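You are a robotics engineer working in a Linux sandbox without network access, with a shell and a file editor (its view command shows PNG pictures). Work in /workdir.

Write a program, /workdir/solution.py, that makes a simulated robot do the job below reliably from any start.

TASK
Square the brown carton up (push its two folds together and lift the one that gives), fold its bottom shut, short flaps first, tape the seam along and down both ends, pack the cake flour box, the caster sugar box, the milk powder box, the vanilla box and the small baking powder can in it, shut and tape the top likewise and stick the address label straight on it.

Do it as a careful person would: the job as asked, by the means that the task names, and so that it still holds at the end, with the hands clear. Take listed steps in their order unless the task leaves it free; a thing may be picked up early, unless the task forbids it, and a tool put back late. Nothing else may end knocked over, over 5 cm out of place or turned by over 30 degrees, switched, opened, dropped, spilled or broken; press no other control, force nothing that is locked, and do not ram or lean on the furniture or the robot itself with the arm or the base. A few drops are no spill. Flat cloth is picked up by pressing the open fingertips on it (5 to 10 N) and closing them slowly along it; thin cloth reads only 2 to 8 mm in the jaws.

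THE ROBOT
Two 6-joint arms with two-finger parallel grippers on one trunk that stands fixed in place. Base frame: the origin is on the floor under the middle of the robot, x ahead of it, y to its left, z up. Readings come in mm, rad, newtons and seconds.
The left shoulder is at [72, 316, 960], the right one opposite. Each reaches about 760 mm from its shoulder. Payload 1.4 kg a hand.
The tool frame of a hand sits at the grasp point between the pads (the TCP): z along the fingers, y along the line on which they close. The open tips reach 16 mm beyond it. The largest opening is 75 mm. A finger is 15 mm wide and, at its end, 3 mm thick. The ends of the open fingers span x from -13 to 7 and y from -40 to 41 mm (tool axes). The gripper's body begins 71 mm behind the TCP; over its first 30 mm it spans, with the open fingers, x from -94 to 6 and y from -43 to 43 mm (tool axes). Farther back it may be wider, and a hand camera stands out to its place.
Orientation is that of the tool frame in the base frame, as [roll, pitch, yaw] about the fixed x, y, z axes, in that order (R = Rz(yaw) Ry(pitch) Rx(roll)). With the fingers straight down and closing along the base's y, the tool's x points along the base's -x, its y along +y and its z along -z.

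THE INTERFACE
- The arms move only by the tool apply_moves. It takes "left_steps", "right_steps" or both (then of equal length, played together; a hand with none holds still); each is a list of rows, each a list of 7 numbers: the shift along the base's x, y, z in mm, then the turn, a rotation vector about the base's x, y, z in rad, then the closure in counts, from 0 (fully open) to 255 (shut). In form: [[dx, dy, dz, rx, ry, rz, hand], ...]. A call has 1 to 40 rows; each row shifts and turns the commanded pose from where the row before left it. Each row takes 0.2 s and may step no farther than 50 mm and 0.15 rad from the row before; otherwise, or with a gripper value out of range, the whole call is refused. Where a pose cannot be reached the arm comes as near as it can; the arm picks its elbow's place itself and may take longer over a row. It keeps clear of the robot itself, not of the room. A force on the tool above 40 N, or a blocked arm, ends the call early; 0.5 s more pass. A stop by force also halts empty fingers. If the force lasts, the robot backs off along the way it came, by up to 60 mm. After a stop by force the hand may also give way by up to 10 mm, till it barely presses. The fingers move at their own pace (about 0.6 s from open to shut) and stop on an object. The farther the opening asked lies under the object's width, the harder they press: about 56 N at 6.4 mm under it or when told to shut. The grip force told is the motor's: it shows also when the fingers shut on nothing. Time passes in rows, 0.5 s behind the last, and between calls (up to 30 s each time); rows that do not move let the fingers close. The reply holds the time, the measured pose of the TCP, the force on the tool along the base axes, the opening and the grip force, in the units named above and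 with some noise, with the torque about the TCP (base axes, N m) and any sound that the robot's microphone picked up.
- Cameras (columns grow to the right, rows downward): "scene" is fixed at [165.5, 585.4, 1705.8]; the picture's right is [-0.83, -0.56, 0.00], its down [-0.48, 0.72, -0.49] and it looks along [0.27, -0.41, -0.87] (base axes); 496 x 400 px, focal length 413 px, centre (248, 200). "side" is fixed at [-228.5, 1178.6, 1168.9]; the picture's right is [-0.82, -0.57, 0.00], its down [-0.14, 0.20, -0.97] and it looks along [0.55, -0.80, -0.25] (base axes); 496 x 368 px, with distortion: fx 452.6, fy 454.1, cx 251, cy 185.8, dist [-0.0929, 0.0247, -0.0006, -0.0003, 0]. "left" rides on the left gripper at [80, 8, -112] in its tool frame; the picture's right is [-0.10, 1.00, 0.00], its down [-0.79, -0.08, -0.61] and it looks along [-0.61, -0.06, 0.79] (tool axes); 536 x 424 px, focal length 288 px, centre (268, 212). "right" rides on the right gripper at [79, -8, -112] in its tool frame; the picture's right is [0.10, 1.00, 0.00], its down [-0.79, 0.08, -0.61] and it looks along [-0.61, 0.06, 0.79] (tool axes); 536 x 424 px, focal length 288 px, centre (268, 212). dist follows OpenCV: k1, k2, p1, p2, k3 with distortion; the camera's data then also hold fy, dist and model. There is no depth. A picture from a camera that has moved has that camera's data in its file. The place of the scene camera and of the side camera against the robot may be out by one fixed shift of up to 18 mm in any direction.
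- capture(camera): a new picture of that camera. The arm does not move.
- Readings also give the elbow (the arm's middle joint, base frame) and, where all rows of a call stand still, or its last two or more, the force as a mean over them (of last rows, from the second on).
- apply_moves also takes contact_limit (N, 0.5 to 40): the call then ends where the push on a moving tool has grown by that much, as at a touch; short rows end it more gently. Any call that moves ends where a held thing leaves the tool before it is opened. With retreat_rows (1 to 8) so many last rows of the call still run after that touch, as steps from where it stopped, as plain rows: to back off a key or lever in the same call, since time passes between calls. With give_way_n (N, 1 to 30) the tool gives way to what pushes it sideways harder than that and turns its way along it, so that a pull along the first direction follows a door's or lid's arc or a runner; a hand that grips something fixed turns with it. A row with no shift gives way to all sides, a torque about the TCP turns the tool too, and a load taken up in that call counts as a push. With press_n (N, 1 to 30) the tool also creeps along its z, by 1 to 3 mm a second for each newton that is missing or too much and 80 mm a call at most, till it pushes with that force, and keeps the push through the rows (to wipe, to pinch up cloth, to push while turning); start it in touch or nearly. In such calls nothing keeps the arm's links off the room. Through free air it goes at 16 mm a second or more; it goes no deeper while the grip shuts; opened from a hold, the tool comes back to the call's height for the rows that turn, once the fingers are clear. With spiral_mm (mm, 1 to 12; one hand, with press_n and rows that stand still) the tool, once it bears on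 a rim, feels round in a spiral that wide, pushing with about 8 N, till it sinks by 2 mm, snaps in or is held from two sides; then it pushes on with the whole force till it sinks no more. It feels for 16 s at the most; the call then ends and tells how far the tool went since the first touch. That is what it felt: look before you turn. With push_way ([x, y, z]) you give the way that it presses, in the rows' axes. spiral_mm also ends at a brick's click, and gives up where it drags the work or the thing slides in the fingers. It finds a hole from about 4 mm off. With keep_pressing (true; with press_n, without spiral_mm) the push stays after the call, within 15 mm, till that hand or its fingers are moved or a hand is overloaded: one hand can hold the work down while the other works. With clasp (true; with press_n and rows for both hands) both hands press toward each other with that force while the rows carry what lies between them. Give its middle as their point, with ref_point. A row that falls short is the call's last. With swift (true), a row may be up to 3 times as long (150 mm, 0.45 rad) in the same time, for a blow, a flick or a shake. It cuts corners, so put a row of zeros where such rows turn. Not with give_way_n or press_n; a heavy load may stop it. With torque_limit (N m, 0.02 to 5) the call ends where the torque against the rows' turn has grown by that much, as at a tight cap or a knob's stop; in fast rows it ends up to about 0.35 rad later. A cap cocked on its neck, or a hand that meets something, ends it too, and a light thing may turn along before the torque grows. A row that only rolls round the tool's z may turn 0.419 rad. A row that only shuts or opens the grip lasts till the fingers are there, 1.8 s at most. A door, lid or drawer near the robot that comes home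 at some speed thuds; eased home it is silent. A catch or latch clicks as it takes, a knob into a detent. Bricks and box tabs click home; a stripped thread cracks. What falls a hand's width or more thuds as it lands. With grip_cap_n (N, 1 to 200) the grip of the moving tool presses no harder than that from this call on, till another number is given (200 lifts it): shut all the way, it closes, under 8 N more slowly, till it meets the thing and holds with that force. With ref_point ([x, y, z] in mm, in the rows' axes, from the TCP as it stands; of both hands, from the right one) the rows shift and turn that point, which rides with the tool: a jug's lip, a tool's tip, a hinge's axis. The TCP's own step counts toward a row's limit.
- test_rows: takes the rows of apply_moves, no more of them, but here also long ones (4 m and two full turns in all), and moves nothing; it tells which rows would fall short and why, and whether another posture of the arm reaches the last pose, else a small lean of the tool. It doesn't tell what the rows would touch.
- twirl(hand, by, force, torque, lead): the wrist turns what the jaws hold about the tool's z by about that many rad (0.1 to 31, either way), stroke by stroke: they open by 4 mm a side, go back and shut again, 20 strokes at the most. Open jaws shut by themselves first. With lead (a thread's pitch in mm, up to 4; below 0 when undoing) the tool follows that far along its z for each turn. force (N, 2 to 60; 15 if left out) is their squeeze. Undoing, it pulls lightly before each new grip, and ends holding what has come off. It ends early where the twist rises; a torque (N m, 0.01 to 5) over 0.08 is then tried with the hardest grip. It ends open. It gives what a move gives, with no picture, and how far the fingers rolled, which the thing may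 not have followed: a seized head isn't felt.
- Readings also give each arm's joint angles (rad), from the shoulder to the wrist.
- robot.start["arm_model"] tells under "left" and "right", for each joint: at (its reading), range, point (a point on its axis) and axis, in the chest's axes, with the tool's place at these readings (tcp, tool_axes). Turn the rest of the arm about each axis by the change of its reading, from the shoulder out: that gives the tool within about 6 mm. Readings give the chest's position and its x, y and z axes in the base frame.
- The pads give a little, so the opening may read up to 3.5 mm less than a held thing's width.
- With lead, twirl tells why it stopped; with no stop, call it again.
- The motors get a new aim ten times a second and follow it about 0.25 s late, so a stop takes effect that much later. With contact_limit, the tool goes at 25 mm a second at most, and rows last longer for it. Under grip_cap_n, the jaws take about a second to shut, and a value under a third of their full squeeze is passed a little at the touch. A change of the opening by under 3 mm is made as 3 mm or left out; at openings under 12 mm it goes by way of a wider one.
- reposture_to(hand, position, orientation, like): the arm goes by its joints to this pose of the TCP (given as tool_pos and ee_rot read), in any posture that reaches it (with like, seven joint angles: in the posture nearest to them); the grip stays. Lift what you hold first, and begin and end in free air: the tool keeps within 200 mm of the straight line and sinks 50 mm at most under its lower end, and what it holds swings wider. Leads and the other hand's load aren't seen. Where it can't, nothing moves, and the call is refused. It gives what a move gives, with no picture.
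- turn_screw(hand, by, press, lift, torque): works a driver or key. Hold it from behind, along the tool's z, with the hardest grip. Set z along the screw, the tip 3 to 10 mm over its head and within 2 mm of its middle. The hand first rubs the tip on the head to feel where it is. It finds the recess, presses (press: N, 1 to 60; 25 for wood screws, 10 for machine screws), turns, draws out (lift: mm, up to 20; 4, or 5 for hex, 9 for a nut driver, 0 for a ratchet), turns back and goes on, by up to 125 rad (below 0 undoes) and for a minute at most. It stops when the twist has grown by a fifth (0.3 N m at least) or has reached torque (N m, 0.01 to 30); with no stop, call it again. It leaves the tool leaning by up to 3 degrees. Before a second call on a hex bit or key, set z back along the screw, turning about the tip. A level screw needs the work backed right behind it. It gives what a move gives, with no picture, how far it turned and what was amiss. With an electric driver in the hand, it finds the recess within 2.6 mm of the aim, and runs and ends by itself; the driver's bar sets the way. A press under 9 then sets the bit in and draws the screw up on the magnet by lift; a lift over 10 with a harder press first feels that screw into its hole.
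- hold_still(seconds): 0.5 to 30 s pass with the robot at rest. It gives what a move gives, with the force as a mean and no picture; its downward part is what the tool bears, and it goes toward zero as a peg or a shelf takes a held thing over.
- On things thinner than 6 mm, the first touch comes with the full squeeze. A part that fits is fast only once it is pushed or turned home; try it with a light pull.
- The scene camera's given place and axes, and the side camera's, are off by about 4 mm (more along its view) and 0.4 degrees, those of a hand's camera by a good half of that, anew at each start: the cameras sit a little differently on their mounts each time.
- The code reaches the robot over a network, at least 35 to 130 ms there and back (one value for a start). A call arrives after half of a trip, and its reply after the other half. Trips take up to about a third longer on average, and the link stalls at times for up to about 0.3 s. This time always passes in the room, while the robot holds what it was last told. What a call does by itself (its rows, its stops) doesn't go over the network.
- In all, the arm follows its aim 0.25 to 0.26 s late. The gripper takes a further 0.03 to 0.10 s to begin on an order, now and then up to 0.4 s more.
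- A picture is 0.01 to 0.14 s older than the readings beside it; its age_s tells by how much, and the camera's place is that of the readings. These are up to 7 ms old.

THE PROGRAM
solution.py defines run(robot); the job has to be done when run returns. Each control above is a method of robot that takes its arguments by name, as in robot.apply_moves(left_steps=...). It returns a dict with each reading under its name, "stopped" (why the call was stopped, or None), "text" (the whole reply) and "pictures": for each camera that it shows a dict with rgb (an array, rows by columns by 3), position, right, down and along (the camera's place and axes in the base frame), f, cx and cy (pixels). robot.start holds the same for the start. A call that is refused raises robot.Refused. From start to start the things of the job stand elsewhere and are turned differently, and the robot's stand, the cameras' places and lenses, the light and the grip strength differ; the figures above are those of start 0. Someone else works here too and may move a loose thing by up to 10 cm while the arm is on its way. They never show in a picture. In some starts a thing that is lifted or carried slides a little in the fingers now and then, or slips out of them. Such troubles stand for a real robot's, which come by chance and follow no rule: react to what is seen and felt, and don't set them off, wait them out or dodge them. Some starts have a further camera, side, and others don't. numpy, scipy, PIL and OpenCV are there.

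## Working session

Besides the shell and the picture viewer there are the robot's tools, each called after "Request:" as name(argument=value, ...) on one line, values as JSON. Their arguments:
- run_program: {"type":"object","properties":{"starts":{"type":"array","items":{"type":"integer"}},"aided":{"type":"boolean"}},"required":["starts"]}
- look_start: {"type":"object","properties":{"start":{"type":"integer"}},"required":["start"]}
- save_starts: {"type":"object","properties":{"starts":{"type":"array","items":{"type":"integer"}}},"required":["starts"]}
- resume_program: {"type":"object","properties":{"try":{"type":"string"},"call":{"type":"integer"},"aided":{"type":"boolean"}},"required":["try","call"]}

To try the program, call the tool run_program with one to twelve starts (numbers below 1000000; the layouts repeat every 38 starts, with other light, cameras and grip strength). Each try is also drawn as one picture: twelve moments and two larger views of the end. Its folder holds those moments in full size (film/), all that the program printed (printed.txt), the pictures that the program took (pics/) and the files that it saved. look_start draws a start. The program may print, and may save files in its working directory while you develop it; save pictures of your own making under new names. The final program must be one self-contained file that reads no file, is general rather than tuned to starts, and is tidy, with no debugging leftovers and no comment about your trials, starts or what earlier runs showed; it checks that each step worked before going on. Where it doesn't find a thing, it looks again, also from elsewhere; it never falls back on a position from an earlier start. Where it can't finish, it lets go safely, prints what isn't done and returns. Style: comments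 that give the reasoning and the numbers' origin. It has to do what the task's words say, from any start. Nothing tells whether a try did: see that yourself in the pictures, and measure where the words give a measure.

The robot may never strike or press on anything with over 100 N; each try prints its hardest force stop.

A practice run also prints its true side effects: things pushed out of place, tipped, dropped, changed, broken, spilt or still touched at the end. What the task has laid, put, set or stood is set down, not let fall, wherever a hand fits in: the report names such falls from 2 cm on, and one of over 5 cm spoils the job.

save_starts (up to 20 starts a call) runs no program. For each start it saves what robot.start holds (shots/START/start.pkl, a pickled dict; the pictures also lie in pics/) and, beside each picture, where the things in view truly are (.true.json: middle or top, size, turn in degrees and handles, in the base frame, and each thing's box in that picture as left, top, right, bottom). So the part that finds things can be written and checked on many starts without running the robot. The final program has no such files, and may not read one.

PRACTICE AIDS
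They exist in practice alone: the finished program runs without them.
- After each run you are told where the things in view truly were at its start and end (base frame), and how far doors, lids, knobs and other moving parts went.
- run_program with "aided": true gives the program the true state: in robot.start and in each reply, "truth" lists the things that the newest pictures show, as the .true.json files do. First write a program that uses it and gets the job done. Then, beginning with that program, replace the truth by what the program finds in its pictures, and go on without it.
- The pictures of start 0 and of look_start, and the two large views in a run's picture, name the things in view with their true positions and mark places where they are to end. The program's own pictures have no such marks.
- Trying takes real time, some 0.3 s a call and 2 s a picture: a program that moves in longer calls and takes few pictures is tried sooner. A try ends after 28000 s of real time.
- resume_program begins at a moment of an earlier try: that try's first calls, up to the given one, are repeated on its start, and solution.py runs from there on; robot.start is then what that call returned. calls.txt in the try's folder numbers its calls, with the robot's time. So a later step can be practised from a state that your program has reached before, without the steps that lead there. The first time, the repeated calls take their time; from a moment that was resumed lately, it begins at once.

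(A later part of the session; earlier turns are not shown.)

```bash
cd /workdir && cat src/h_erect.py src/k_move.py
```

```text
# ----------------------------------------------------------------------------------------------
# From the flat carton to one that stands square with its bottom up.
# ----------------------------------------------------------------------------------------------
# A fold opens only if it is pushed at its hinge, between the two layers. With the hands leant in by
# 35 degrees, the upper corner of the fingertips is there when the lower one is on the table: at the
# left fold with shut jaws, at the right one, which hovers 5 mm, with the jaws 7 mm open.
FOLD_JAWS = {LEFT: 0, RIGHT: 7}
FOLD_TIP = {hand: TOE - s * (3 + FOLD_JAWS[hand] / 2) * Y for hand, s in SIDE.items()}
CREEP = 10    # seconds in which a crease that is held gives all that it will; it then keeps 0.6 of its angle


def fold_push(carton, hand, p):
    return with_point(p, rot(carton.away, -SIDE[hand] * 35) @ pointing(33, azimuth(carton.away)), FOLD_TIP[hand])


def lying(carton, skew):
    """The carton risen to this skew, with its near wall still where it lies on the table."""
    risen = carton.but(skew=skew)
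    return risen.at(risen.p + carton.wall(NEAR)[0] - risen.wall(NEAR)[0], risen.R)


def fold(carton, hand, offset):
    """A point on the left or right fold, so far from its middle away from the robot."""
    return carton.wall(NEAR if hand == LEFT else FAR)[0] + SIDE[hand] * LONG / 2 * carton.along + offset * carton.away


def roof_press(carton, skew, tilt, height):
    """The left fingertip on the wall that is uppermost, 70 mm from the right fold."""
    p = fold(lying(carton, skew), RIGHT, 0) + 70 * carton.along + (CARD + height) * Z
    return with_point(p, leaning(LEFT, carton.along, 18, tilt), TOE + 3 * Y)


SQUARE = Work(lambda carton, offset: [{hand: fold_push(carton, hand, fold(lying(carton, skew), hand, offset) + SIDE[hand] * gap * carton.along)
                                       for hand in SIDE} for skew, gap in ((carton.skew, 6), (45, 0), (100, 0))],
              (-25, -10, -38), touches=("table",))
OVERFOLD = Work(lambda carton, tilt: [{LEFT: roof_press(carton, skew, tilt, height)} for skew, height in ((95, 40), (138, 0))], (12, 22, 32))


def open_folds(job):
    """Push the folds together, and lead the right one up along its arc."""
    carton, (offset,) = job.carton, job.choose(SQUARE)
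    along, flat = carton.along, carton.skew < 8

    def tip(hand):
        return job.arm[hand].point(FOLD_TIP[hand])

    def span():
        return np.linalg.norm(tip(LEFT) - tip(RIGHT))

    def go(left, *rights, force=0.0, speed=60):
        for hand, arm in job.arm.items():
            arm.push, arm.touch = -SIDE[hand] * force * unit(left - rights[-1]), FOLD_TIP[hand]
        job.lead_both(*({LEFT: fold_push(carton, LEFT, left), RIGHT: fold_push(carton, RIGHT, p)} for p in rights), speed=speed, wait=1)

    left, right = fold(carton, LEFT, offset) + 5 * along, fold(carton, RIGHT, offset) - 7 * along - 1.3 * Z
    # The fingertips' corners are blunt: in touch with both folds they read 6 mm less than the folds lie apart.
    chord = np.linalg.norm(fold(carton, LEFT, 0) - fold(carton, RIGHT, 0)) - 6
    for hand, arm in job.arm.items():
        arm.grip = jaws(FOLD_JAWS[hand])
    job.approach({LEFT: fold_push(carton, LEFT, left + 60 * Z), RIGHT: fold_push(carton, RIGHT, right + 60 * Z)})
    go(left + 18 * Z, right + 18 * Z)
    job.settle(*SIDE, tries=2)
    # Touching the table tells its height better than pictures do. The left hand stays on it as a stop.
    go(left - 4 * Z, right - 4 * Z * flat, speed=40)
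    # The right one creeps up to its fold in short steps, for its rubber would jam on the table in a long one.
    floor, rise = tip(RIGHT)[2], 0.0
    for _ in range(9):
        here, missing = tip(RIGHT), span() - chord
        if missing < 2.5:
            break
        job.lead(RIGHT, fold_push(carton, RIGHT, vec(*here[:2], floor + rise) + min(missing + 4, 9) * along), speed=30, wait=1)
        rise = min(3.0, rise + 1.5 * ((tip(RIGHT) - here) @ along < 2) - max(0, tip(RIGHT)[2] - floor - 1.5))
    left, right = tip(LEFT), vec(*tip(RIGHT)[:2], floor)
    for force, sink in ((4, 3), (9, 2)) if flat else ():
        go(left - 3 * Z, right - sink * Z, force=force)
        require(abs(span() - chord) < 8, "the fingers are not on the folds")
    left, right, closed = tip(LEFT), tip(RIGHT), span()
    hinge = right - WIDE * (Z * sind(carton.skew) - along * cosd(carton.skew))
    skew = carton.skew
    # Nearly flat, the folds take 20 N, for want of leverage; then less and less.
    for goal, force in ((4, 15), (9, 20), (24, 16), (45, 6), (70, 3), (100, 3)):
        if goal > skew:
            angles = np.linspace(skew, goal, 2 + int((goal - skew) / 12))[1:]
            go(left - 2 * Z, *(hinge + WIDE * (Z * sind(angle) - along * cosd(angle)) for angle in angles), force=force)
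            skew = goal
            if flat and goal <= 24:
                require(span() > closed - 20, "a finger slipped off its fold")
                require(goal < 24 or span() < closed - 4, "the fold did not give")
    carton = lying(carton, 100)
    job.note(CARTON, carton.at(carton.p + along * ((tip(RIGHT) - fold(carton, RIGHT, 0)) @ along), carton.R))


def square_up(job):
    """Open the carton, and bend it on to its stop at 135 degrees, from where it springs back to square."""
    arrange_flat(job)
    (tilt,) = job.choose(OVERFOLD)
    open_folds(job)
    carton, left, right = job.carton, job.arm[LEFT], job.arm[RIGHT]
    left.push = 0 * Z
    job.shift(LEFT, 15 * carton.along + 25 * Z)
    job.travel({LEFT: roof_press(carton, 100, tilt, 30)}, wait=1)
    job.settle(LEFT, tries=1)
    job.lead(LEFT, roof_press(carton, 100, tilt, -6), speed=50, wait=1)
    right.push = 0 * Z
    job.lead(RIGHT, shifted(right.aim, -25 * carton.along), shifted(right.aim, 40 * Z - 70 * carton.along))
    job.lead(LEFT, *(roof_press(carton, skew, tilt, -5.5) for skew in np.linspace(105, 138, 6)), speed=60, wait=1)
    job.pause(CREEP + 2)
    job.lead(LEFT, *(roof_press(carton, skew, tilt, height) for skew, height in
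                     ((130, -4), (122, -3), (115, -3), (108, -2), (101, -1), (95, 0), (95, 40))), speed=70)
    require(is_square(find_lying(job, 92)), "the carton sprang back out of square")


def is_square(carton):
    return abs(carton.skew - 90) < 9


def find_lying(job, skew):
    return job.locate(CARTON, *(lying(job.carton, guess) for guess in (skew, 2, 20, 40, 60, 78, 92, 108)))


# Carrying the carton by its far flap, as (pitch, share of the way, gap to the table, bend of that flap).
# It hangs 9 degrees askew, which the hand makes up for.
ALOFT = (1, 35, 9), (1, 3, 9), (1, -1, 0)
RAISING = [(0, 0, 0, 0), (11, 0, 0, 0), (22, 0, 0, 0), (38, 0, 2, 3), (55, 0.25, 8, 6), (72, 0.6, 18, 9), (90, 0.85, 30, 9),
           *((90, *stage) for stage in ALOFT)]
HOISTING = [(0, 0, 0, 0), (0, 0, 10, 9), (0, 0, 35, 9), *((0, *stage) for stage in ALOFT)]


def carrying(carton, goal, lean, aside, bend=0.0):
    """Stages that stand the carton at the goal, pinched by its far flap, which is its roof if it lies.

    The hand cannot lie level so near the robot: it begins steeper by bend degrees, and the flap bends that much.
    An edge that dragged along the seam would shear the carton, so that part of the way, and the turn, come last.
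    """
    stages, turn, way = [], azimuth(goal.along) - azimuth(carton.along), goal.p - carton.p
    across = way @ carton.away * carton.away
    for pitch, share, gap, sag in HOISTING if carton.stands else RAISING:
        R = rot(Z, share ** 4 * turn) @ rot(carton.along, pitch) @ carton.R
        state = carton.at(carton.p + share * across + share ** 4 * (way - across), R).resting(gap)
        stages.append({LEFT: flap_pinch(state, FAR, carton.flaps[UP, FAR] + sag, lean, aside, 59, max(bend - pitch, 0)), CARTON: state})
    return stages


PINCHES = [(lean, aside, bend) for bend in (22, 34) for aside in (-20, -65, 20) for lean in (34, 20, 48)]
PICK_UP = Work(lambda carton, pinch: [{LEFT: shifted(flap_pinch(lying(carton, 90), FAR, 0, *pinch[:2], 59, pinch[2]), by * carton.R[:, 2])}
                                      for by in (0, 45)], PINCHES)


def set_down(pinches):
    return Work(lambda carton, pinch: [{LEFT: backed(flap_pinch(carton, FAR, 0, *pinch, 59), by), CARTON: carton} for by in (0, 50)],
                dict.fromkeys(pinch[:2] for pinch in pinches))


def upright(carton):
    """The lying carton as it will be when it stands on its top flaps."""
    return Carton(carton.p, np.column_stack([carton.along, -carton.away, Z])).resting()


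def carry_to(job, goal, pinches):
    carton, arm = job.carton, job.arm[LEFT]
    stages = carrying(carton, goal, *job.choose(Work(lambda state, pinch: carrying(state, goal, *pinch), pinches))[0])
    first, *way, landing, last = (stage[LEFT] for stage in stages)
    arm.grip, arm.touch = jaws(44), 0 * Z
    job.approach({LEFT: shifted(first, 45 * carton.R[:, 2])})
    job.lead(LEFT, first, speed=70, wait=1)
    arm.grip = SHUT
    if carton.stands:
        job.grip({LEFT: SHUT}, wait=5)
    else:
        job.lead(LEFT, *(shifted(first, height * Z) for height in (0, 4, 10, 16)), way.pop(0), way.pop(0), speed=80, wait=1)
    require(1 < arm.width < 6, "the fingers missed the flap")
    job.note(CARTON, stages[-1][CARTON].but(skew=90.0).resting())
    job.lead(LEFT, *way, speed=100, wait=2)
    job.lead(LEFT, landing, last, speed=30, wait=2)
    job.catch_up([LEFT], Z)
    job.grip({LEFT: jaws(40)}, wait=3)
    job.lead(LEFT, backed(last, 50))
    job.locate(CARTON)


def stand_up(job):
    """Stand it where it can be shut and taped; failing that, wherever it can be set down."""
    carton = job.carton
    pinches = [pinch for pinch in PINCHES if job.ease(PICK_UP.stages(carton, pinch)) > ENOUGH] or job.choose(PICK_UP)
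    carry_to(job, job.standing_place([set_down(pinches)], shutting(job), upright(carton)), pinches)


def hoist(job, works, later):
    """Carry the standing carton to a better place. In the air it also springs square again."""
    pinches = [pinch[:2] for pinch in PINCHES[:9] if job.ease(set_down([pinch]).stages(job.carton, pinch[:2])) > 0]
    require(pinches, "the fingers cannot get at the far flap")
    carry_to(job, job.standing_place([set_down(pinches), *works], later, job.carton.but(skew=90.0)), pinches)


def flat_press(carton, hand, tilt, out, offset, height):
    """A fingertip on the flat carton, so far out along the seam and offset away from the robot."""
    p = carton.p * [1, 1, 0] + SIDE[hand] * out * carton.along + offset * carton.away + (TABLE + 8 + height) * Z
    return touching(p, Z, leaning(hand, carton.along, out / 4.4, tilt))


def dragging(goal):
    return Work(lambda carton, offset, out, tilt: [{hand: flat_press(state, hand, tilt, out, offset, height) for hand in SIDE}
                                                   for state in (carton, goal) for height in (0, 40)],
                (-15, 25), (110, 88), (20, 32, 44), touches=("table",))


def arrange_flat(job):
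    """Where the fingers have no room beside the folds, drag the flat carton by two fingertips to where they have."""
    carton, works = job.carton, [SQUARE, OVERFOLD, PICK_UP]
    if job.suits(works, carton):
        return
    rim = np.array([(x, y, 0, 0.0) for x, y in product(np.linspace(-185, 185, 13), np.linspace(-125, 125, 9)) if abs(x) > 180 or abs(y) > 120])

    def gap(state):
        axes = np.column_stack([state.along, -state.away, Z])
        return job.room.clearance(carried(rim, vec(*state.p[:2], TABLE + 4), axes), but=(CARTON, "table"))

    places, heading = [], azimuth(carton.along)
    for dx, dy, turn in product(range(-75, 76, 15), range(-60, 61, 12), range(-28, 29, 7)):
        state = carton.put(carton.p[0] + dx, carton.p[1] + dy, heading + turn)
        if gap(state) > 4 and gap(carton.put(*(state.p + carton.p)[:2] / 2, heading + turn / 2)) > min(4, gap(carton)) - 2:
            places.append((state, (np.hypot(dx, dy) + 2 * abs(turn)) / 1500 + np.exp((job.table_edge + 100 - state.p[0]) / 8)))
    goal = job.best_place(works, places)
    require(goal, "there is no place on the table where the carton can be opened")
    offset, out, tilt = job.choose(dragging(goal))

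    def stage(state, height, force):
        # The card slides on the table at 0.3 of the load; the rubber tips hold on it at more.
        drag = 0.3 * force * (state is goal) * (goal.p - carton.p) / (np.linalg.norm(goal.p - carton.p) + 10)
        return {hand: (*flat_press(state, hand, tilt, out, offset, height), drag - force * Z) for hand in SIDE}

    for arm in job.arm.values():
        arm.grip, arm.touch = SHUT, TIP
    job.approach({hand: flat_press(carton, hand, tilt, out, offset, 40) for hand in SIDE})
    job.lead_both(stage(carton, 0, 0), stage(carton, -3, 3), speed=40, wait=1)
    job.lead_both(stage(goal, -3, 3), speed=40, wait=2)
    job.catch_up(SIDE, X + Y)
    job.relax()
    job.lead_both({hand: shifted(arm.aim, 40 * Z) for hand, arm in job.arm.items()}, speed=80)
    job.note(CARTON, goal)
    find_lying(job, carton.skew)
# ----------------------------------------------------------------------------------------------
# Moving the erect carton with two fingertips: sliding it, turning it round, and turning it over.
# ----------------------------------------------------------------------------------------------
POKE_TURNS = [pointing(tilt, toward, roll) for tilt in range(0, 61, 15) for toward in range(0, 360 if tilt else 1, 30) for roll in range(0, 360, 30)]


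def pokes(job, hand, spots):
    """The smoothest run of poses that keeps a fingertip on the spots (point, normal, carton), for as many as can be reached."""
    fixed, layers, total, last = job.room.boxes(but=(CARTON,)), [], None, None
    for p, normal, carton in spots:
        options, boxes = [], fixed + carton.boxes()
        for pose in (touching(p, normal, R) for R in POKE_TURNS if R[:, 2] @ normal < 0.1):
            q, room = joints_for(hand, *pose, job.arm[hand].offset)
            if room > 0.1 and (last is None or np.linalg.norm(last - q * JOINT_LEVER, axis=1).min() < 260):
                # The farther from the touch, the more room is asked for.
                balls = arm_balls(hand, q, 0)
                far = np.linalg.norm(balls[:, :3] - p, axis=1)
                gap = gaps((balls + np.outer(np.minimum(0.12 * far, 16), (0, 0, 0, 1)))[far > 26], boxes).min()
                if gap > 0:
                    options.append((pose, q * JOINT_LEVER, 60 * max(0, 0.4 - room) + 6 * max(0, 4 - gap)))
        if not options:
            break
        poses, postures, costs = zip(*options)
        sums = np.zeros((len(poses), 1)) if last is None else total + (cdist(postures, last) / 20) ** 2
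        total, last = sums.min(1) + costs, np.array(postures)
        layers.append((poses, sums.argmin(1)))
    way, k = [], layers and total.argmin()
    for poses, before in reversed(layers):
        way.insert(0, poses[k])
        k = before[k]
    return way


def push_along(job, states, spot, force, slack):
    """Take the carton through these states by two opposite fingertips; spot(carton) is the right one's (point, normal).

    Returns the plan, cut short where an arm's reach ends, as (states, stage(k, gap, force)).
    """
    spots = {RIGHT: [(*spot(state), state) for state in states]}
    spots[LEFT] = [(state.p + (p - state.p) * [-1, -1, 1], -normal, state) for p, normal, state in spots[RIGHT]]
    ways = {hand: pokes(job, hand, spots[hand]) for hand in SIDE}
    count = min(map(len, ways.values()))

    def stage(k, gap, push=0.0):
        return {hand: (*shifted(ways[hand][k], gap * spots[hand][k][1]), -push * spots[hand][k][1]) for hand in SIDE}

    def act():
        for arm in job.arm.values():
            arm.grip, arm.touch = SHUT, TIP
        job.approach({hand: pose[:2] for hand, pose in stage(0, 20).items()})
        job.lead_both(stage(0, -slack), speed=40, wait=1)
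        job.lead_both(*(stage(k, -slack, force) for k in range(count)), speed=60, wait=2)
        job.lead_both(stage(count - 1, 0), stage(count - 1, 22), speed=50)
        job.locate(CARTON, states[count - 1])

    return count, act


def on_the_way(carton, goal, turn, count):
    return [carton.put(*(carton.p + share * (goal.p - carton.p))[:2], azimuth(carton.along) + share * turn) for share in np.linspace(0, 1, count)]


def slide_carton(job, goal):
    """Clasp it by the middles of its end walls, and drag it."""
    states = on_the_way(job.carton, goal, azimuth(goal.along) - azimuth(job.carton.along), 4)
    count, act = push_along(job, states, lambda state: (state.p - (LONG / 2 + CARD) * state.along + 5 * Z, -state.along), 7, 4)
    require(count > 1, "the fingers cannot get at the carton's ends")
    act()


def turning_stroke(job, goal, most):
    """Push two opposite walls near their ends: that turns the carton anticlockwise about its middle."""
    carton, plans = job.carton, []
    for wall in WALLS:
        def spot(state, wall=wall):
            middle, normal, _, width = state.wall(wall)
            return middle + CARD * normal + (width / 2 - 22) * cross(Z, normal) + 22 * Z, normal

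        # The right fingertip can follow its spot from the side near the robot round to the far side.
        start = azimuth(spot(carton)[0] - carton.p)
        turn = min(most, (-28 if wall in SIDE else -2) - start)
        if start > -135 and turn > 5:
            states = on_the_way(carton, goal, turn, int(turn / 14) + 2)
            count, act = push_along(job, states, spot, 0, 0)
            plans.append((turn * (count - 1) / (len(states) - 1), act))
    turn, act = max(plans, key=lambda plan: plan[0], default=(0, None))
    require(turn > 5, "the fingers cannot get at the carton's corners")
    act()


def turn_round(job, goal):
    """Turn the carton anticlockwise till it stands as the goal does, with its ends swapped."""
    def missing():
        return (azimuth(goal.along) + 180 - azimuth(job.carton.along) + 45) % 360 - 45

    for _ in range(6):
        if missing() < 9:
            return job.note(CARTON, job.carton.ends_swapped())
        job.attempt("turn the carton round", lambda: turning_stroke(job, goal, missing()), done=lambda: missing() < 9)
    raise Trouble("could not turn the carton round")


def arrange(job, works, later=()):
    """See to it that the carton stands square, where these works can be done, and if it can be the later ones too."""
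    for _ in range(2):
        carton = job.carton
        if carton.firm and not job.suits(works, carton):
            goal = job.standing_place(works, later, carton)
            if distance((goal.p, goal.R), (carton.p, carton.R)) > 10:
                slide_carton(job, goal)
        elif not carton.firm and not (job.suits(works, carton) and is_square(carton)):
            hoist(job, works, later)


def clasp_stages(carton, tilts, heights, gap):
    """Both fingertips 42 mm under the carton's middle, and lifted by so much."""
    return [{hand: end_clasp(hand, carton.p + (height - 42) * Z, carton.along, gap, tilt) for hand, tilt in zip(SIDE, tilts)} for height in heights]


CLASP_TILTS = ((20, 34), (20, 45), (34, 34), (10, 45))
CLASP = Work(lambda carton, tilts: clasp_stages(carton, tilts, (0,), 24) + clasp_stages(carton, tilts, (87,), 0), CLASP_TILTS)
UNCLASP = Work(lambda carton, tilts: clasp_stages(carton, tilts, (89,), 24) + clasp_stages(carton, tilts, (158,), 0), CLASP_TILTS)


def overturned(carton):
    return carton.at(carton.p, rot(carton.along, 180) @ carton.R).faces_swapped().resting()


def find_either_way_up(job):
    return job.locate(CARTON, job.carton, overturned(job.carton))


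def turn_over(job):
    """Lifted by two fingertips under its centre of gravity, the carton swings over between them by itself."""
    arrange(job, [CLASP])
    carton = job.carton
    goal = job.standing_place([UNCLASP], [*OPENING, *PACKING], overturned(carton), range(100, 131, 5))
    (tilts,) = job.choose(Work(lambda state, tilts: CLASP.stages(state, tilts) + UNCLASP.stages(goal, tilts), CLASP_TILTS))
    # 4 mm off the middle toward the robot, so that it tips away from the robot.
    start, end = carton.p - 4 * carton.away, goal.p + 12 * goal.away

    def stage(share, away, height, gap=-3.0, force=5.0):
        along = rot(Z, min(share / 0.6, 1) * (azimuth(goal.along) - azimuth(carton.along))) @ carton.along
        p = vec(*(start + share * (end - start))[:2], TABLE + height) + away * cross(along, Z)
        return {hand: (*end_clasp(hand, p, along, gap, tilt), force * (0.12 * Z - SIDE[hand] * along)) for hand, tilt in zip(SIDE, tilts)}

    low = carton.p[2] - 42 - TABLE
    for arm in job.arm.values():
        arm.grip, arm.touch = SHUT, TIP
    job.approach({hand: pose[:2] for hand, pose in stage(0, 0, low, 24).items()})
    job.lead_both(stage(0, 0, low, -5, 0), speed=40, wait=1)
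    job.lead_both(stage(0, 0, low), speed=40, wait=2)
    job.lead_both(stage(0, 8, 112), speed=40)
    # Slowly, for nothing damps the swing. Its corners clear the table when the fingertips are 170 mm up.
    job.lead_both(stage(0.3, 0, 140), stage(0.6, -15, 170), speed=14, wait=8)
    job.note(CARTON, goal)
    for away, height in ((-22, 140), (-10, 118), (0, 99)):
        job.lead_both(stage(1, away, height), speed=25, wait=2)
    job.lead_both(stage(1, 0, 101, 0, 0), stage(1, 0, 101, 25, 0), speed=50)
    require(UP not in find_either_way_up(job).taped, "the carton did not swing over")
```

```bash
cd /workdir && cat src/i_shut.py
```

```text
# ----------------------------------------------------------------------------------------------
# Folding an end shut. Each flap is creased beyond its place and held, since it springs back.
# ----------------------------------------------------------------------------------------------
SHORT_TILTS = {LEFT: (22, 10, 34), RIGHT: (26, 36, 46)}
SHORT_FLAP = {hand: Work(lambda carton, tilt, hand=hand: [{hand: short_flap_push(carton, hand, angle, tilt)} for angle in (-10, 45, 90, 120, 160)],
                         SHORT_TILTS[hand]) for hand in SIDE}
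FLAT_ENOUGH = 84    # a long flap jams against the side of a short one that stands up more than this


def fold_short_flaps(job, deep):
    """Both at once, so that the pushes cancel and the light carton stays where it is."""
    arrange(job, SHORT_FLAP.values(), shutting(job))
    carton = job.carton
    tilts = {hand: job.choose(SHORT_FLAP[hand])[0] for hand in SIDE}

    def stage(angles, gap=0.0):
        return {hand: short_flap_push(carton, hand, angle, tilts[hand], gap) for hand, angle in zip(SIDE, np.broadcast_to(angles, 2))}

    first = [carton.flaps[UP, hand] for hand in SIDE]
    for arm in job.arm.values():
        arm.grip = SHUT
    job.approach(stage(first, 22))
    job.lead_both(*map(stage, np.linspace(first, [deep, deep], 10)), speed=90, wait=2)
    job.pause(CREEP)
    rest = 0.55 * deep
    job.lead_both(*map(stage, np.linspace(deep, rest - 10, 5)[1:]), stage(rest - 10, 30), speed=90)
    carton = job.locate(CARTON, carton.folded(left=rest, right=rest))
    require(min(carton.flaps[UP, hand] for hand in SIDE) > 52, "a short flap is not folded")


def end_pinch(carton, wall, angle):
    """The left jaws round a long flap's end: turned about the seam, they bend it without pushing the carton."""
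    return flap_pinch(carton, wall, angle, 76 if wall == NEAR else 79, 98, 55)


# The far flap cannot go as far as the near one, for the hand would meet that.
CREASED_TO = {NEAR: (74, 70, 66), FAR: (54, 50, 46)}
CREASE = {wall: Work(lambda carton, angle, wall=wall: [{LEFT: backed(end_pinch(carton, wall, share * angle), by)}
                                                       for share, by in ((0, 50), (0, 0), (0.6, 50), (0.5, 0), (1, 0))],
                     CREASED_TO[wall]) for wall in (NEAR, FAR)}


def short_flap_hold(carton, twist, lean, height):
    """The right hand's sloping side across both short flaps, out of the near flap's way."""
    return sole_down(carton.top + 31 * carton.away + height * Z, rot(Z, twist) @ carton.away, lean)


HOLD_SHORT_FLAPS = Work(lambda carton, lean, twist: [{RIGHT: short_flap_hold(carton, twist, lean, height)} for height in (-6, 80)],
                        (10, 15), (88, 80, 96))


def crease(job, wall):
    flaps = job.carton.flaps
    # Over the goods the short flaps cannot be creased enough to stay down: the right hand holds them.
    hold = max(flaps[UP, NEAR], flaps[UP, FAR]) < 20 and min(flaps[UP, hand] for hand in SIDE) < FLAT_ENOUGH
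    arrange(job, [CREASE[wall]] + [HOLD_SHORT_FLAPS] * int(hold), [CREASE[FAR], FLATTEN, *TAPING])
    carton, arm, (most,) = job.carton, job.arm[LEFT], job.choose(CREASE[wall])
    first, rest = carton.flaps[UP, wall], 0.58 * most
    goals = {LEFT: backed(end_pinch(carton, wall, first), 48)}
    if hold:
        lean, twist = job.choose(HOLD_SHORT_FLAPS)
        job.arm[RIGHT].grip, job.arm[RIGHT].touch = SHUT, SOLE
        job.approach({RIGHT: short_flap_hold(carton, twist, lean, 62)})
        job.lead(RIGHT, short_flap_hold(carton, twist, lean, 35), (*short_flap_hold(carton, twist, lean, -6), -4 * Z), speed=60, wait=1)
        job.note(CARTON, carton.folded(left=90, right=90))
        goals[RIGHT] = job.arm[RIGHT].aim
    arm.grip, arm.touch = jaws(32), 0 * Z
    job.approach(goals, still=(RIGHT,))
    job.lead(LEFT, end_pinch(carton, wall, first), speed=70, wait=1)
    job.grip({LEFT: SHUT}, wait=5)
    require(1 < arm.width < 6, "the fingers missed the flap")
    # Pressing down with 5 N keeps the carton on the table.
    angles = np.linspace(first, most, 9)
    job.lead(LEFT, *((*end_pinch(carton, wall, angle), -5 * Z) for angle in angles[:5]), speed=60, wait=int(hold))
    if hold:
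        job.lead(RIGHT, (*short_flap_hold(carton, twist, lean, 10), 0 * Z), short_flap_hold(carton, twist, lean, 80), speed=100)
        job.travel({RIGHT: PARKED[RIGHT]})
    job.lead(LEFT, *(end_pinch(carton, wall, angle) for angle in angles[5:]), speed=60, wait=1)
    job.pause(CREEP / 2)
    job.lead(LEFT, end_pinch(carton, wall, (most + rest) / 2), (*end_pinch(carton, wall, rest), 0 * Z), speed=70)
    job.grip({LEFT: jaws(30)}, wait=3)
    job.lead(LEFT, backed(end_pinch(carton, wall, rest), 50))
    job.locate(CARTON, job.carton.folded(**{wall: 0.5 * most}))
    require(creased(job.carton, wall), "the flap did not keep its crease")


def creased(carton, wall):
    return carton.flaps[UP, wall] > (28 if wall == NEAR else 16)


def long_flap_press(carton, twist, height, aside=0.0):
    """The left hand's sloping side across the edges of both long flaps."""
    return sole_down(carton.top + 55 * carton.along + aside * carton.away + height * Z, rot(Z, twist) @ carton.away, 15)


FLATTEN = Work(lambda carton, twist: [{LEFT: long_flap_press(carton, twist, height)} for height in (0, 90)], (15, 5, 25))


def flatten(job):
    """Press both long flaps right down, so that they spring back no farther than the jaws can span."""
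    arrange(job, [FLATTEN], TAPING)
    carton, arm, (twist,) = job.carton, job.arm[LEFT], job.choose(FLATTEN)
    near, far = carton.flaps[UP, NEAR], carton.flaps[UP, FAR]
    first, second = FLAP * cosd(min(near, far)), FLAP * cosd(max(near, far))
    # The hand follows the arc of the edge that it meets first; else friction would drag the carton along.
    aside = FLAP * (sind(near) - sind(far))
    arm.grip, arm.touch = SHUT, SOLE
    job.approach({LEFT: long_flap_press(carton, twist, first + 22, aside)})
    job.lead(LEFT, (*long_flap_press(carton, twist, first - 6, aside), -Z), speed=40, wait=1)
    job.lead(LEFT, *((*long_flap_press(carton, twist, height), -force * Z)
                     for height, force in ((second - 8, 8), (min(36, second - 16), 13), (0, 13))), speed=25, wait=1)
    job.pause(CREEP)
    job.lead(LEFT, *((*long_flap_press(carton, twist, height), -force * Z) for height, force in ((25, 3), (45, 0), (75, 0))), speed=70)
    job.locate(CARTON, carton.folded(near=50, far=50, left=88, right=88))
    require(flattened(job.carton), "the long flaps stand up too far")


def flattened(carton):
    return min(carton.flaps[UP, NEAR], carton.flaps[UP, FAR]) > 41


def shutting(job):
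    """All that is done to an end, for which one place is best."""
    return [*SHORT_FLAP.values(), *CREASE.values(), FLATTEN, *TAPING] + [HOLD_SHORT_FLAPS] * bool(job.packed)


def fold_shut(job, deep):
    """Short flaps first, bent in to deep degrees, then the long ones."""
    job.attempt("fold the short flaps", lambda: fold_short_flaps(job, deep))
    for wall in (NEAR, FAR):
        job.attempt("fold a long flap", lambda: crease(job, wall), done=lambda: creased(job.carton, wall))
    job.attempt("press the long flaps down", lambda: flatten(job), done=lambda: flattened(job.carton))
```

```bash
cd /workdir && for s in 61 38 40 48 36; do echo == $s; grep -n carry_to runs/072_start$s/moves.txt | head -9 | cut -c1-150; done; ls runs/072_start61 runs/072_start61/film | head -60
```

```text
== 61
38:83 carry_to:5  l[298 126 887] e[-1  2 -8] r[1 2 1] F[0 1 3] w44.0 r[ 329 -464  971] e[-1  0 -2] r[0 1 0] F[ 4 -1  1] w0.0
39:87 carry_to:6  l[344 125 895] e[0 0 0] r[ 0 -1  0] F[-4  2  2] w44.0
40:88 carry_to:11  l[383 122 975] e[ 2 -2  3] r[-1 -2  0] F[-1 -1 -4] w2.7
41:89 carry_to:14  l[ 515   37 1017] e[ 8 -3  7] r[-1 -3 -1] F[-6  3 -4] w2.7
42:90 carry_to:15  l[525  43 987] e[ 9 -2 13] r[-1 -3 -1] F[-6  3 -2] w2.7
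45:94 carry_to:18  l[ 509   65 1011] e[ 8 -4 -4] r[ 0 -1 -1] F[-1  0 -2] w39.7
46:95 carry_to:19  l[ 265  104 1100] e[ 3 -3  0] r[ 0 -1 -2] F[ 3 -2  2] w0.0 r[ 322  -69 1084] e[0 3 1] r[0 0 0] F[-4 -3 -3] w0.0
47:99 carry_to:5  l[ 265  105 1099] e[ 3 -3 -2] r[ 0 -1 -1] F[ 2 -2  3] w0.0 r[ 322  -69 1084] e[0 3 1] r[0 0 0] F[-2 -2 -3] w0.0
50:105 carry_to:5  l[ 516   89 1022] e[6 0 2] r[ 0 -2  0] F[-6  1 -4] w44.0 r[ 329 -464  972] e[-1 -1 -1] r[0 1 0] F[ 3 -2  2] w0.0
== 38
38:83 carry_to:5  l[364 122 888] e[-3  1 -7] r[1 1 0] F[ 0 -1  2] w44.5 r[ 333 -463  969] e[ 3  0 -4] r[0 0 0] F[ 4 -1  2] w0.0
39:87 carry_to:6  l[417 113 903] e[ 5 -1  8] r[-1 -1  0] F[-3 -1  1] w44.5
40:88 carry_to:11  l[447 109 967] e[-2  0 -5] r[0 0 0] F[ 0 -2 -3] w2.6
41:89 carry_to:14  l[ 534   44 1001] e[ 1 -1 -8] r[0 1 0] F[ 6 -1  2] w2.6
42:90 carry_to:15  l[545  49 979] e[3 1 5] r[ 0 -1  0] F[-7  1 -2] w2.6
45:94 carry_to:18  l[ 538   83 1007] e[ 8 -1  0] r[ 0 -1  1] F[ 0  0 -2] w39.7
46:95 carry_to:19  l[ 334   69 1102] e[ 4 -2  2] r[ 0 -1 -1] F[ 4 -1  4] w0.0 r[ 367 -110 1083] e[5 4 0] r[ 1 -1 -1] F[-3 -2 -5] w0.0
47:100 carry_to:5  l[ 553   49 1025] e[3 1 5] r[0 0 1] F[-7  2 -3] w44.2 r[ 332 -464  971] e[ 1 -1 -2] r[0 0 0] F[ 3 -1  2] w0.0
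48:104 carry_to:6  l[550  45 967] e[ 0 -3 -9] r[ 0  0 -1] F[ 8 -2  1] w44.2
== 40
46:98 carry_to:5  l[267 -33 886] e[-4  0 -9] r[ 1  2 -1] F[1 0 3] w44.0 r[ 334 -467  973] e[ 4 -3  0] r[-1 -1  0] F[1 0 2] w0.0
47:102 carry_to:6  l[317 -36 900] e[ 2 -1  5] r[-1 -1  0] F[-2  4  3] w44.0
48:103 carry_to:11  l[353 -35 968] e[ 1  0 -4] r[1 0 0] F[ 0 -1 -4] w2.6
49:104 carry_to:14  l[ 485  -22 1006] e[10 -4 -3] r[-1 -2  0] F[ 6 -4  3] w2.6
50:105 carry_to:15  l[491 -16 980] e[ 7 -1  6] r[-1 -2  0] F[-7  4 -3] w2.6
52:108 carry_to:18  l[ 487   10 1007] e[11 -2 -9] r[ 0 -1  1] F[ 0  0 -1] w39.6
53:109 carry_to:19  l[ 269   52 1100] e[9 1 0] r[ 1 -2 -1] F[ 3 -2  2] w2.2 r[ 303 -135 1083] e[7 6 0] r[ 1  0 -1] F[ 0 -1 -2] w0.0
54:113 carry_to:19  l[ 288  217 1115] e[5 4 0] r[ 2 -1  1] F[ 2 -1  2] w2.0 r[ 238  -72 1108] e[4 4 1] r[ 0 -1  1] F[2 1 2] w0.0
55:117 carry_to:19  l[ 284  130 1097] e[0 0 0] r[0 0 0] F[ 0  0 -1] w0.0 r[ 284 -158 1074] e[0 0 0] r[0 0 0] F[0 0 0] w0.0
== 48
41:86 carry_to:5  l[354  46 883] e[ -2   4 -12] r[1 2 0] F[0 0 2] w44.5 r[ 332 -467  969] e[ 2 -4 -3] r[-1  0  0] F[ 4 -2  2] w0.0
42:90 carry_to:6  l[402  40 903] e[1 0 8] r[-1 -1  0] F[-2  1  2] w44.5
43:91 carry_to:11  l[439  41 969] e[ 1  2 -3] r[0 0 0] F[ 0  0 -4] w2.5
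44:92 carry_to:14  l[ 536   42 1006] e[ 2 -3 -3] r[0 0 0] F[ 6 -2  2] w2.5
45:93 carry_to:15  l[546  48 982] e[3 0 8] r[-1 -2  1] F[-7  2 -2] w2.5
48:97 carry_to:18  l[ 539   82 1009] e[9 0 1] r[ 0 -1  1] F[-1  0 -2] w39.7
49:98 carry_to:19  l[ 326   47 1101] e[ 2 -6  0] r[-1  0 -2] F[-1  0 -2] w0.0 r[ 342 -137 1049] e[ 1  1 -3] r[1 0 0] F[ 0  0 -2] w0.0
== 36
39:84 carry_to:5  l[256  38 888] e[-2  0 -7] r[1 1 0] F[ 1 -1  4] w44.6 r[ 333 -463  970] e[ 3  0 -3] r[0 1 1] F[ 3 -3  2] w0.0
40:88 carry_to:6  l[305  36 899] e[ 2 -1  4] r[-1 -1  0] F[-2  2  2] w44.6
41:89 carry_to:11  l[341  34 969] e[ 2 -2 -3] r[1 0 0] F[-1  0 -5] w2.7
42:90 carry_to:14  l[ 517    9 1014] e[12 -3  4] r[-1 -3 -1] F[-7  4 -5] w2.7
43:91 carry_to:15  l[525  15 981] e[11 -2  7] r[-1 -3  0] F[-7  4 -3] w2.7
46:95 carry_to:18  l[ 512   40 1011] e[10 -2 -5] r[ 0 -1  0] F[-1  0 -2] w39.7
47:96 carry_to:19  l[ 281   86 1103] e[17 -8  3] r[-1 -3 -1] F[ 3 -2  2] w1.6 r[ 321  -86 1084] e[3 4 1] r[ 1  0 -1] F[-4 -2 -5] w0.0
48:100 carry_to:19  l[ 283  134 1107] e[0 0 0] r[0 0 0] F[0 0 0] w0.0 r[ 273  -64 1115] e[0 0 0] r[0 0 0] F[-1  0 -1] w0.0
51:107 carry_to:5  l[ 341  171 1020] e[6 0 0] r[ 0 -1  0] F[ 1 -2  2] w44.6 r[ 332 -464  971] e[ 2 -1 -1] r[-1  0  1] F[ 3 -3  2] w0.0
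runs/072_start61:
calls.txt
ck_1.pkl
ck_2.pkl
ck_3.pkl
ck_4.pkl
con_0038.pkl
con_0055.pkl
con_0086.pkl
con_0108.pkl
con_0122.pkl
con_0137.pkl
con_0161.pkl
film
film.png
lag.pkl
loc_0049.pkl
loc_0081.pkl
loc_0098.pkl
loc_0104.pkl
loc_0118.pkl
loc_0132.pkl
loc_0152.pkl
loc_0157.pkl
loc_0175.pkl
loc_0180.pkl
log.txt
moves.txt
pics
printed.txt
solution.py
survey_0033.pkl

runs/072_start61/film:
00_0s.png
01_21s.png
02_70s.png
03_88s.png
04_108s.png
05_127s.png
06_174s.png
07_209s.png
08_251s.png
09_299s.png
10_359s.png
11_382s.png
```

```bash
cd /workdir; ls runs | tr '\n' ' '
```

```text
003_start36 004_start36 005_start36 006_start36 007_start36 008_start3 008_start36 009_start36 010_start36 011_start36 012_start36 013_start36 014_start36 015_start36 016_start36 017_start36 018_start36 019_start36 020_start36 021_start36 022_start36 023_start36 024_start36 025_start36 026_start36 027_start36 028_start36 029_start36 030_start36 031_start36 032_start36 033_start36 034_start36 035_start36 036_start36 037_start36 038_start36 039_start36 040_start36 041_start36 042_start36 043_start36 044_start36 045_start36 046_start36 047_start36 048_start36 049_start36 050_start36 051_start36 052_start36 053_start36 054_start36 055_start36 056_start36 057_start36 058_start36 059_start36 060_start36 061_start36 062_start36 063_start36 064_start36 065_start36 066_start36 067_start0 067_start1 067_start10 067_start16 067_start18 067_start2 067_start29 067_start32 067_start36 067_start4 067_start5 067_start6 068_start10 068_start17 068_start3 068_start36 069_start10 069_start17 069_start3 069_start36 070_start10 070_start17 070_start36 070_start5 071_start10 071_start17 071_start36 071_start5 072_start36 072_start38 072_start40 072_start42 072_start48 072_start56 072_start60 072_start61 072_start67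 072_start68 
```

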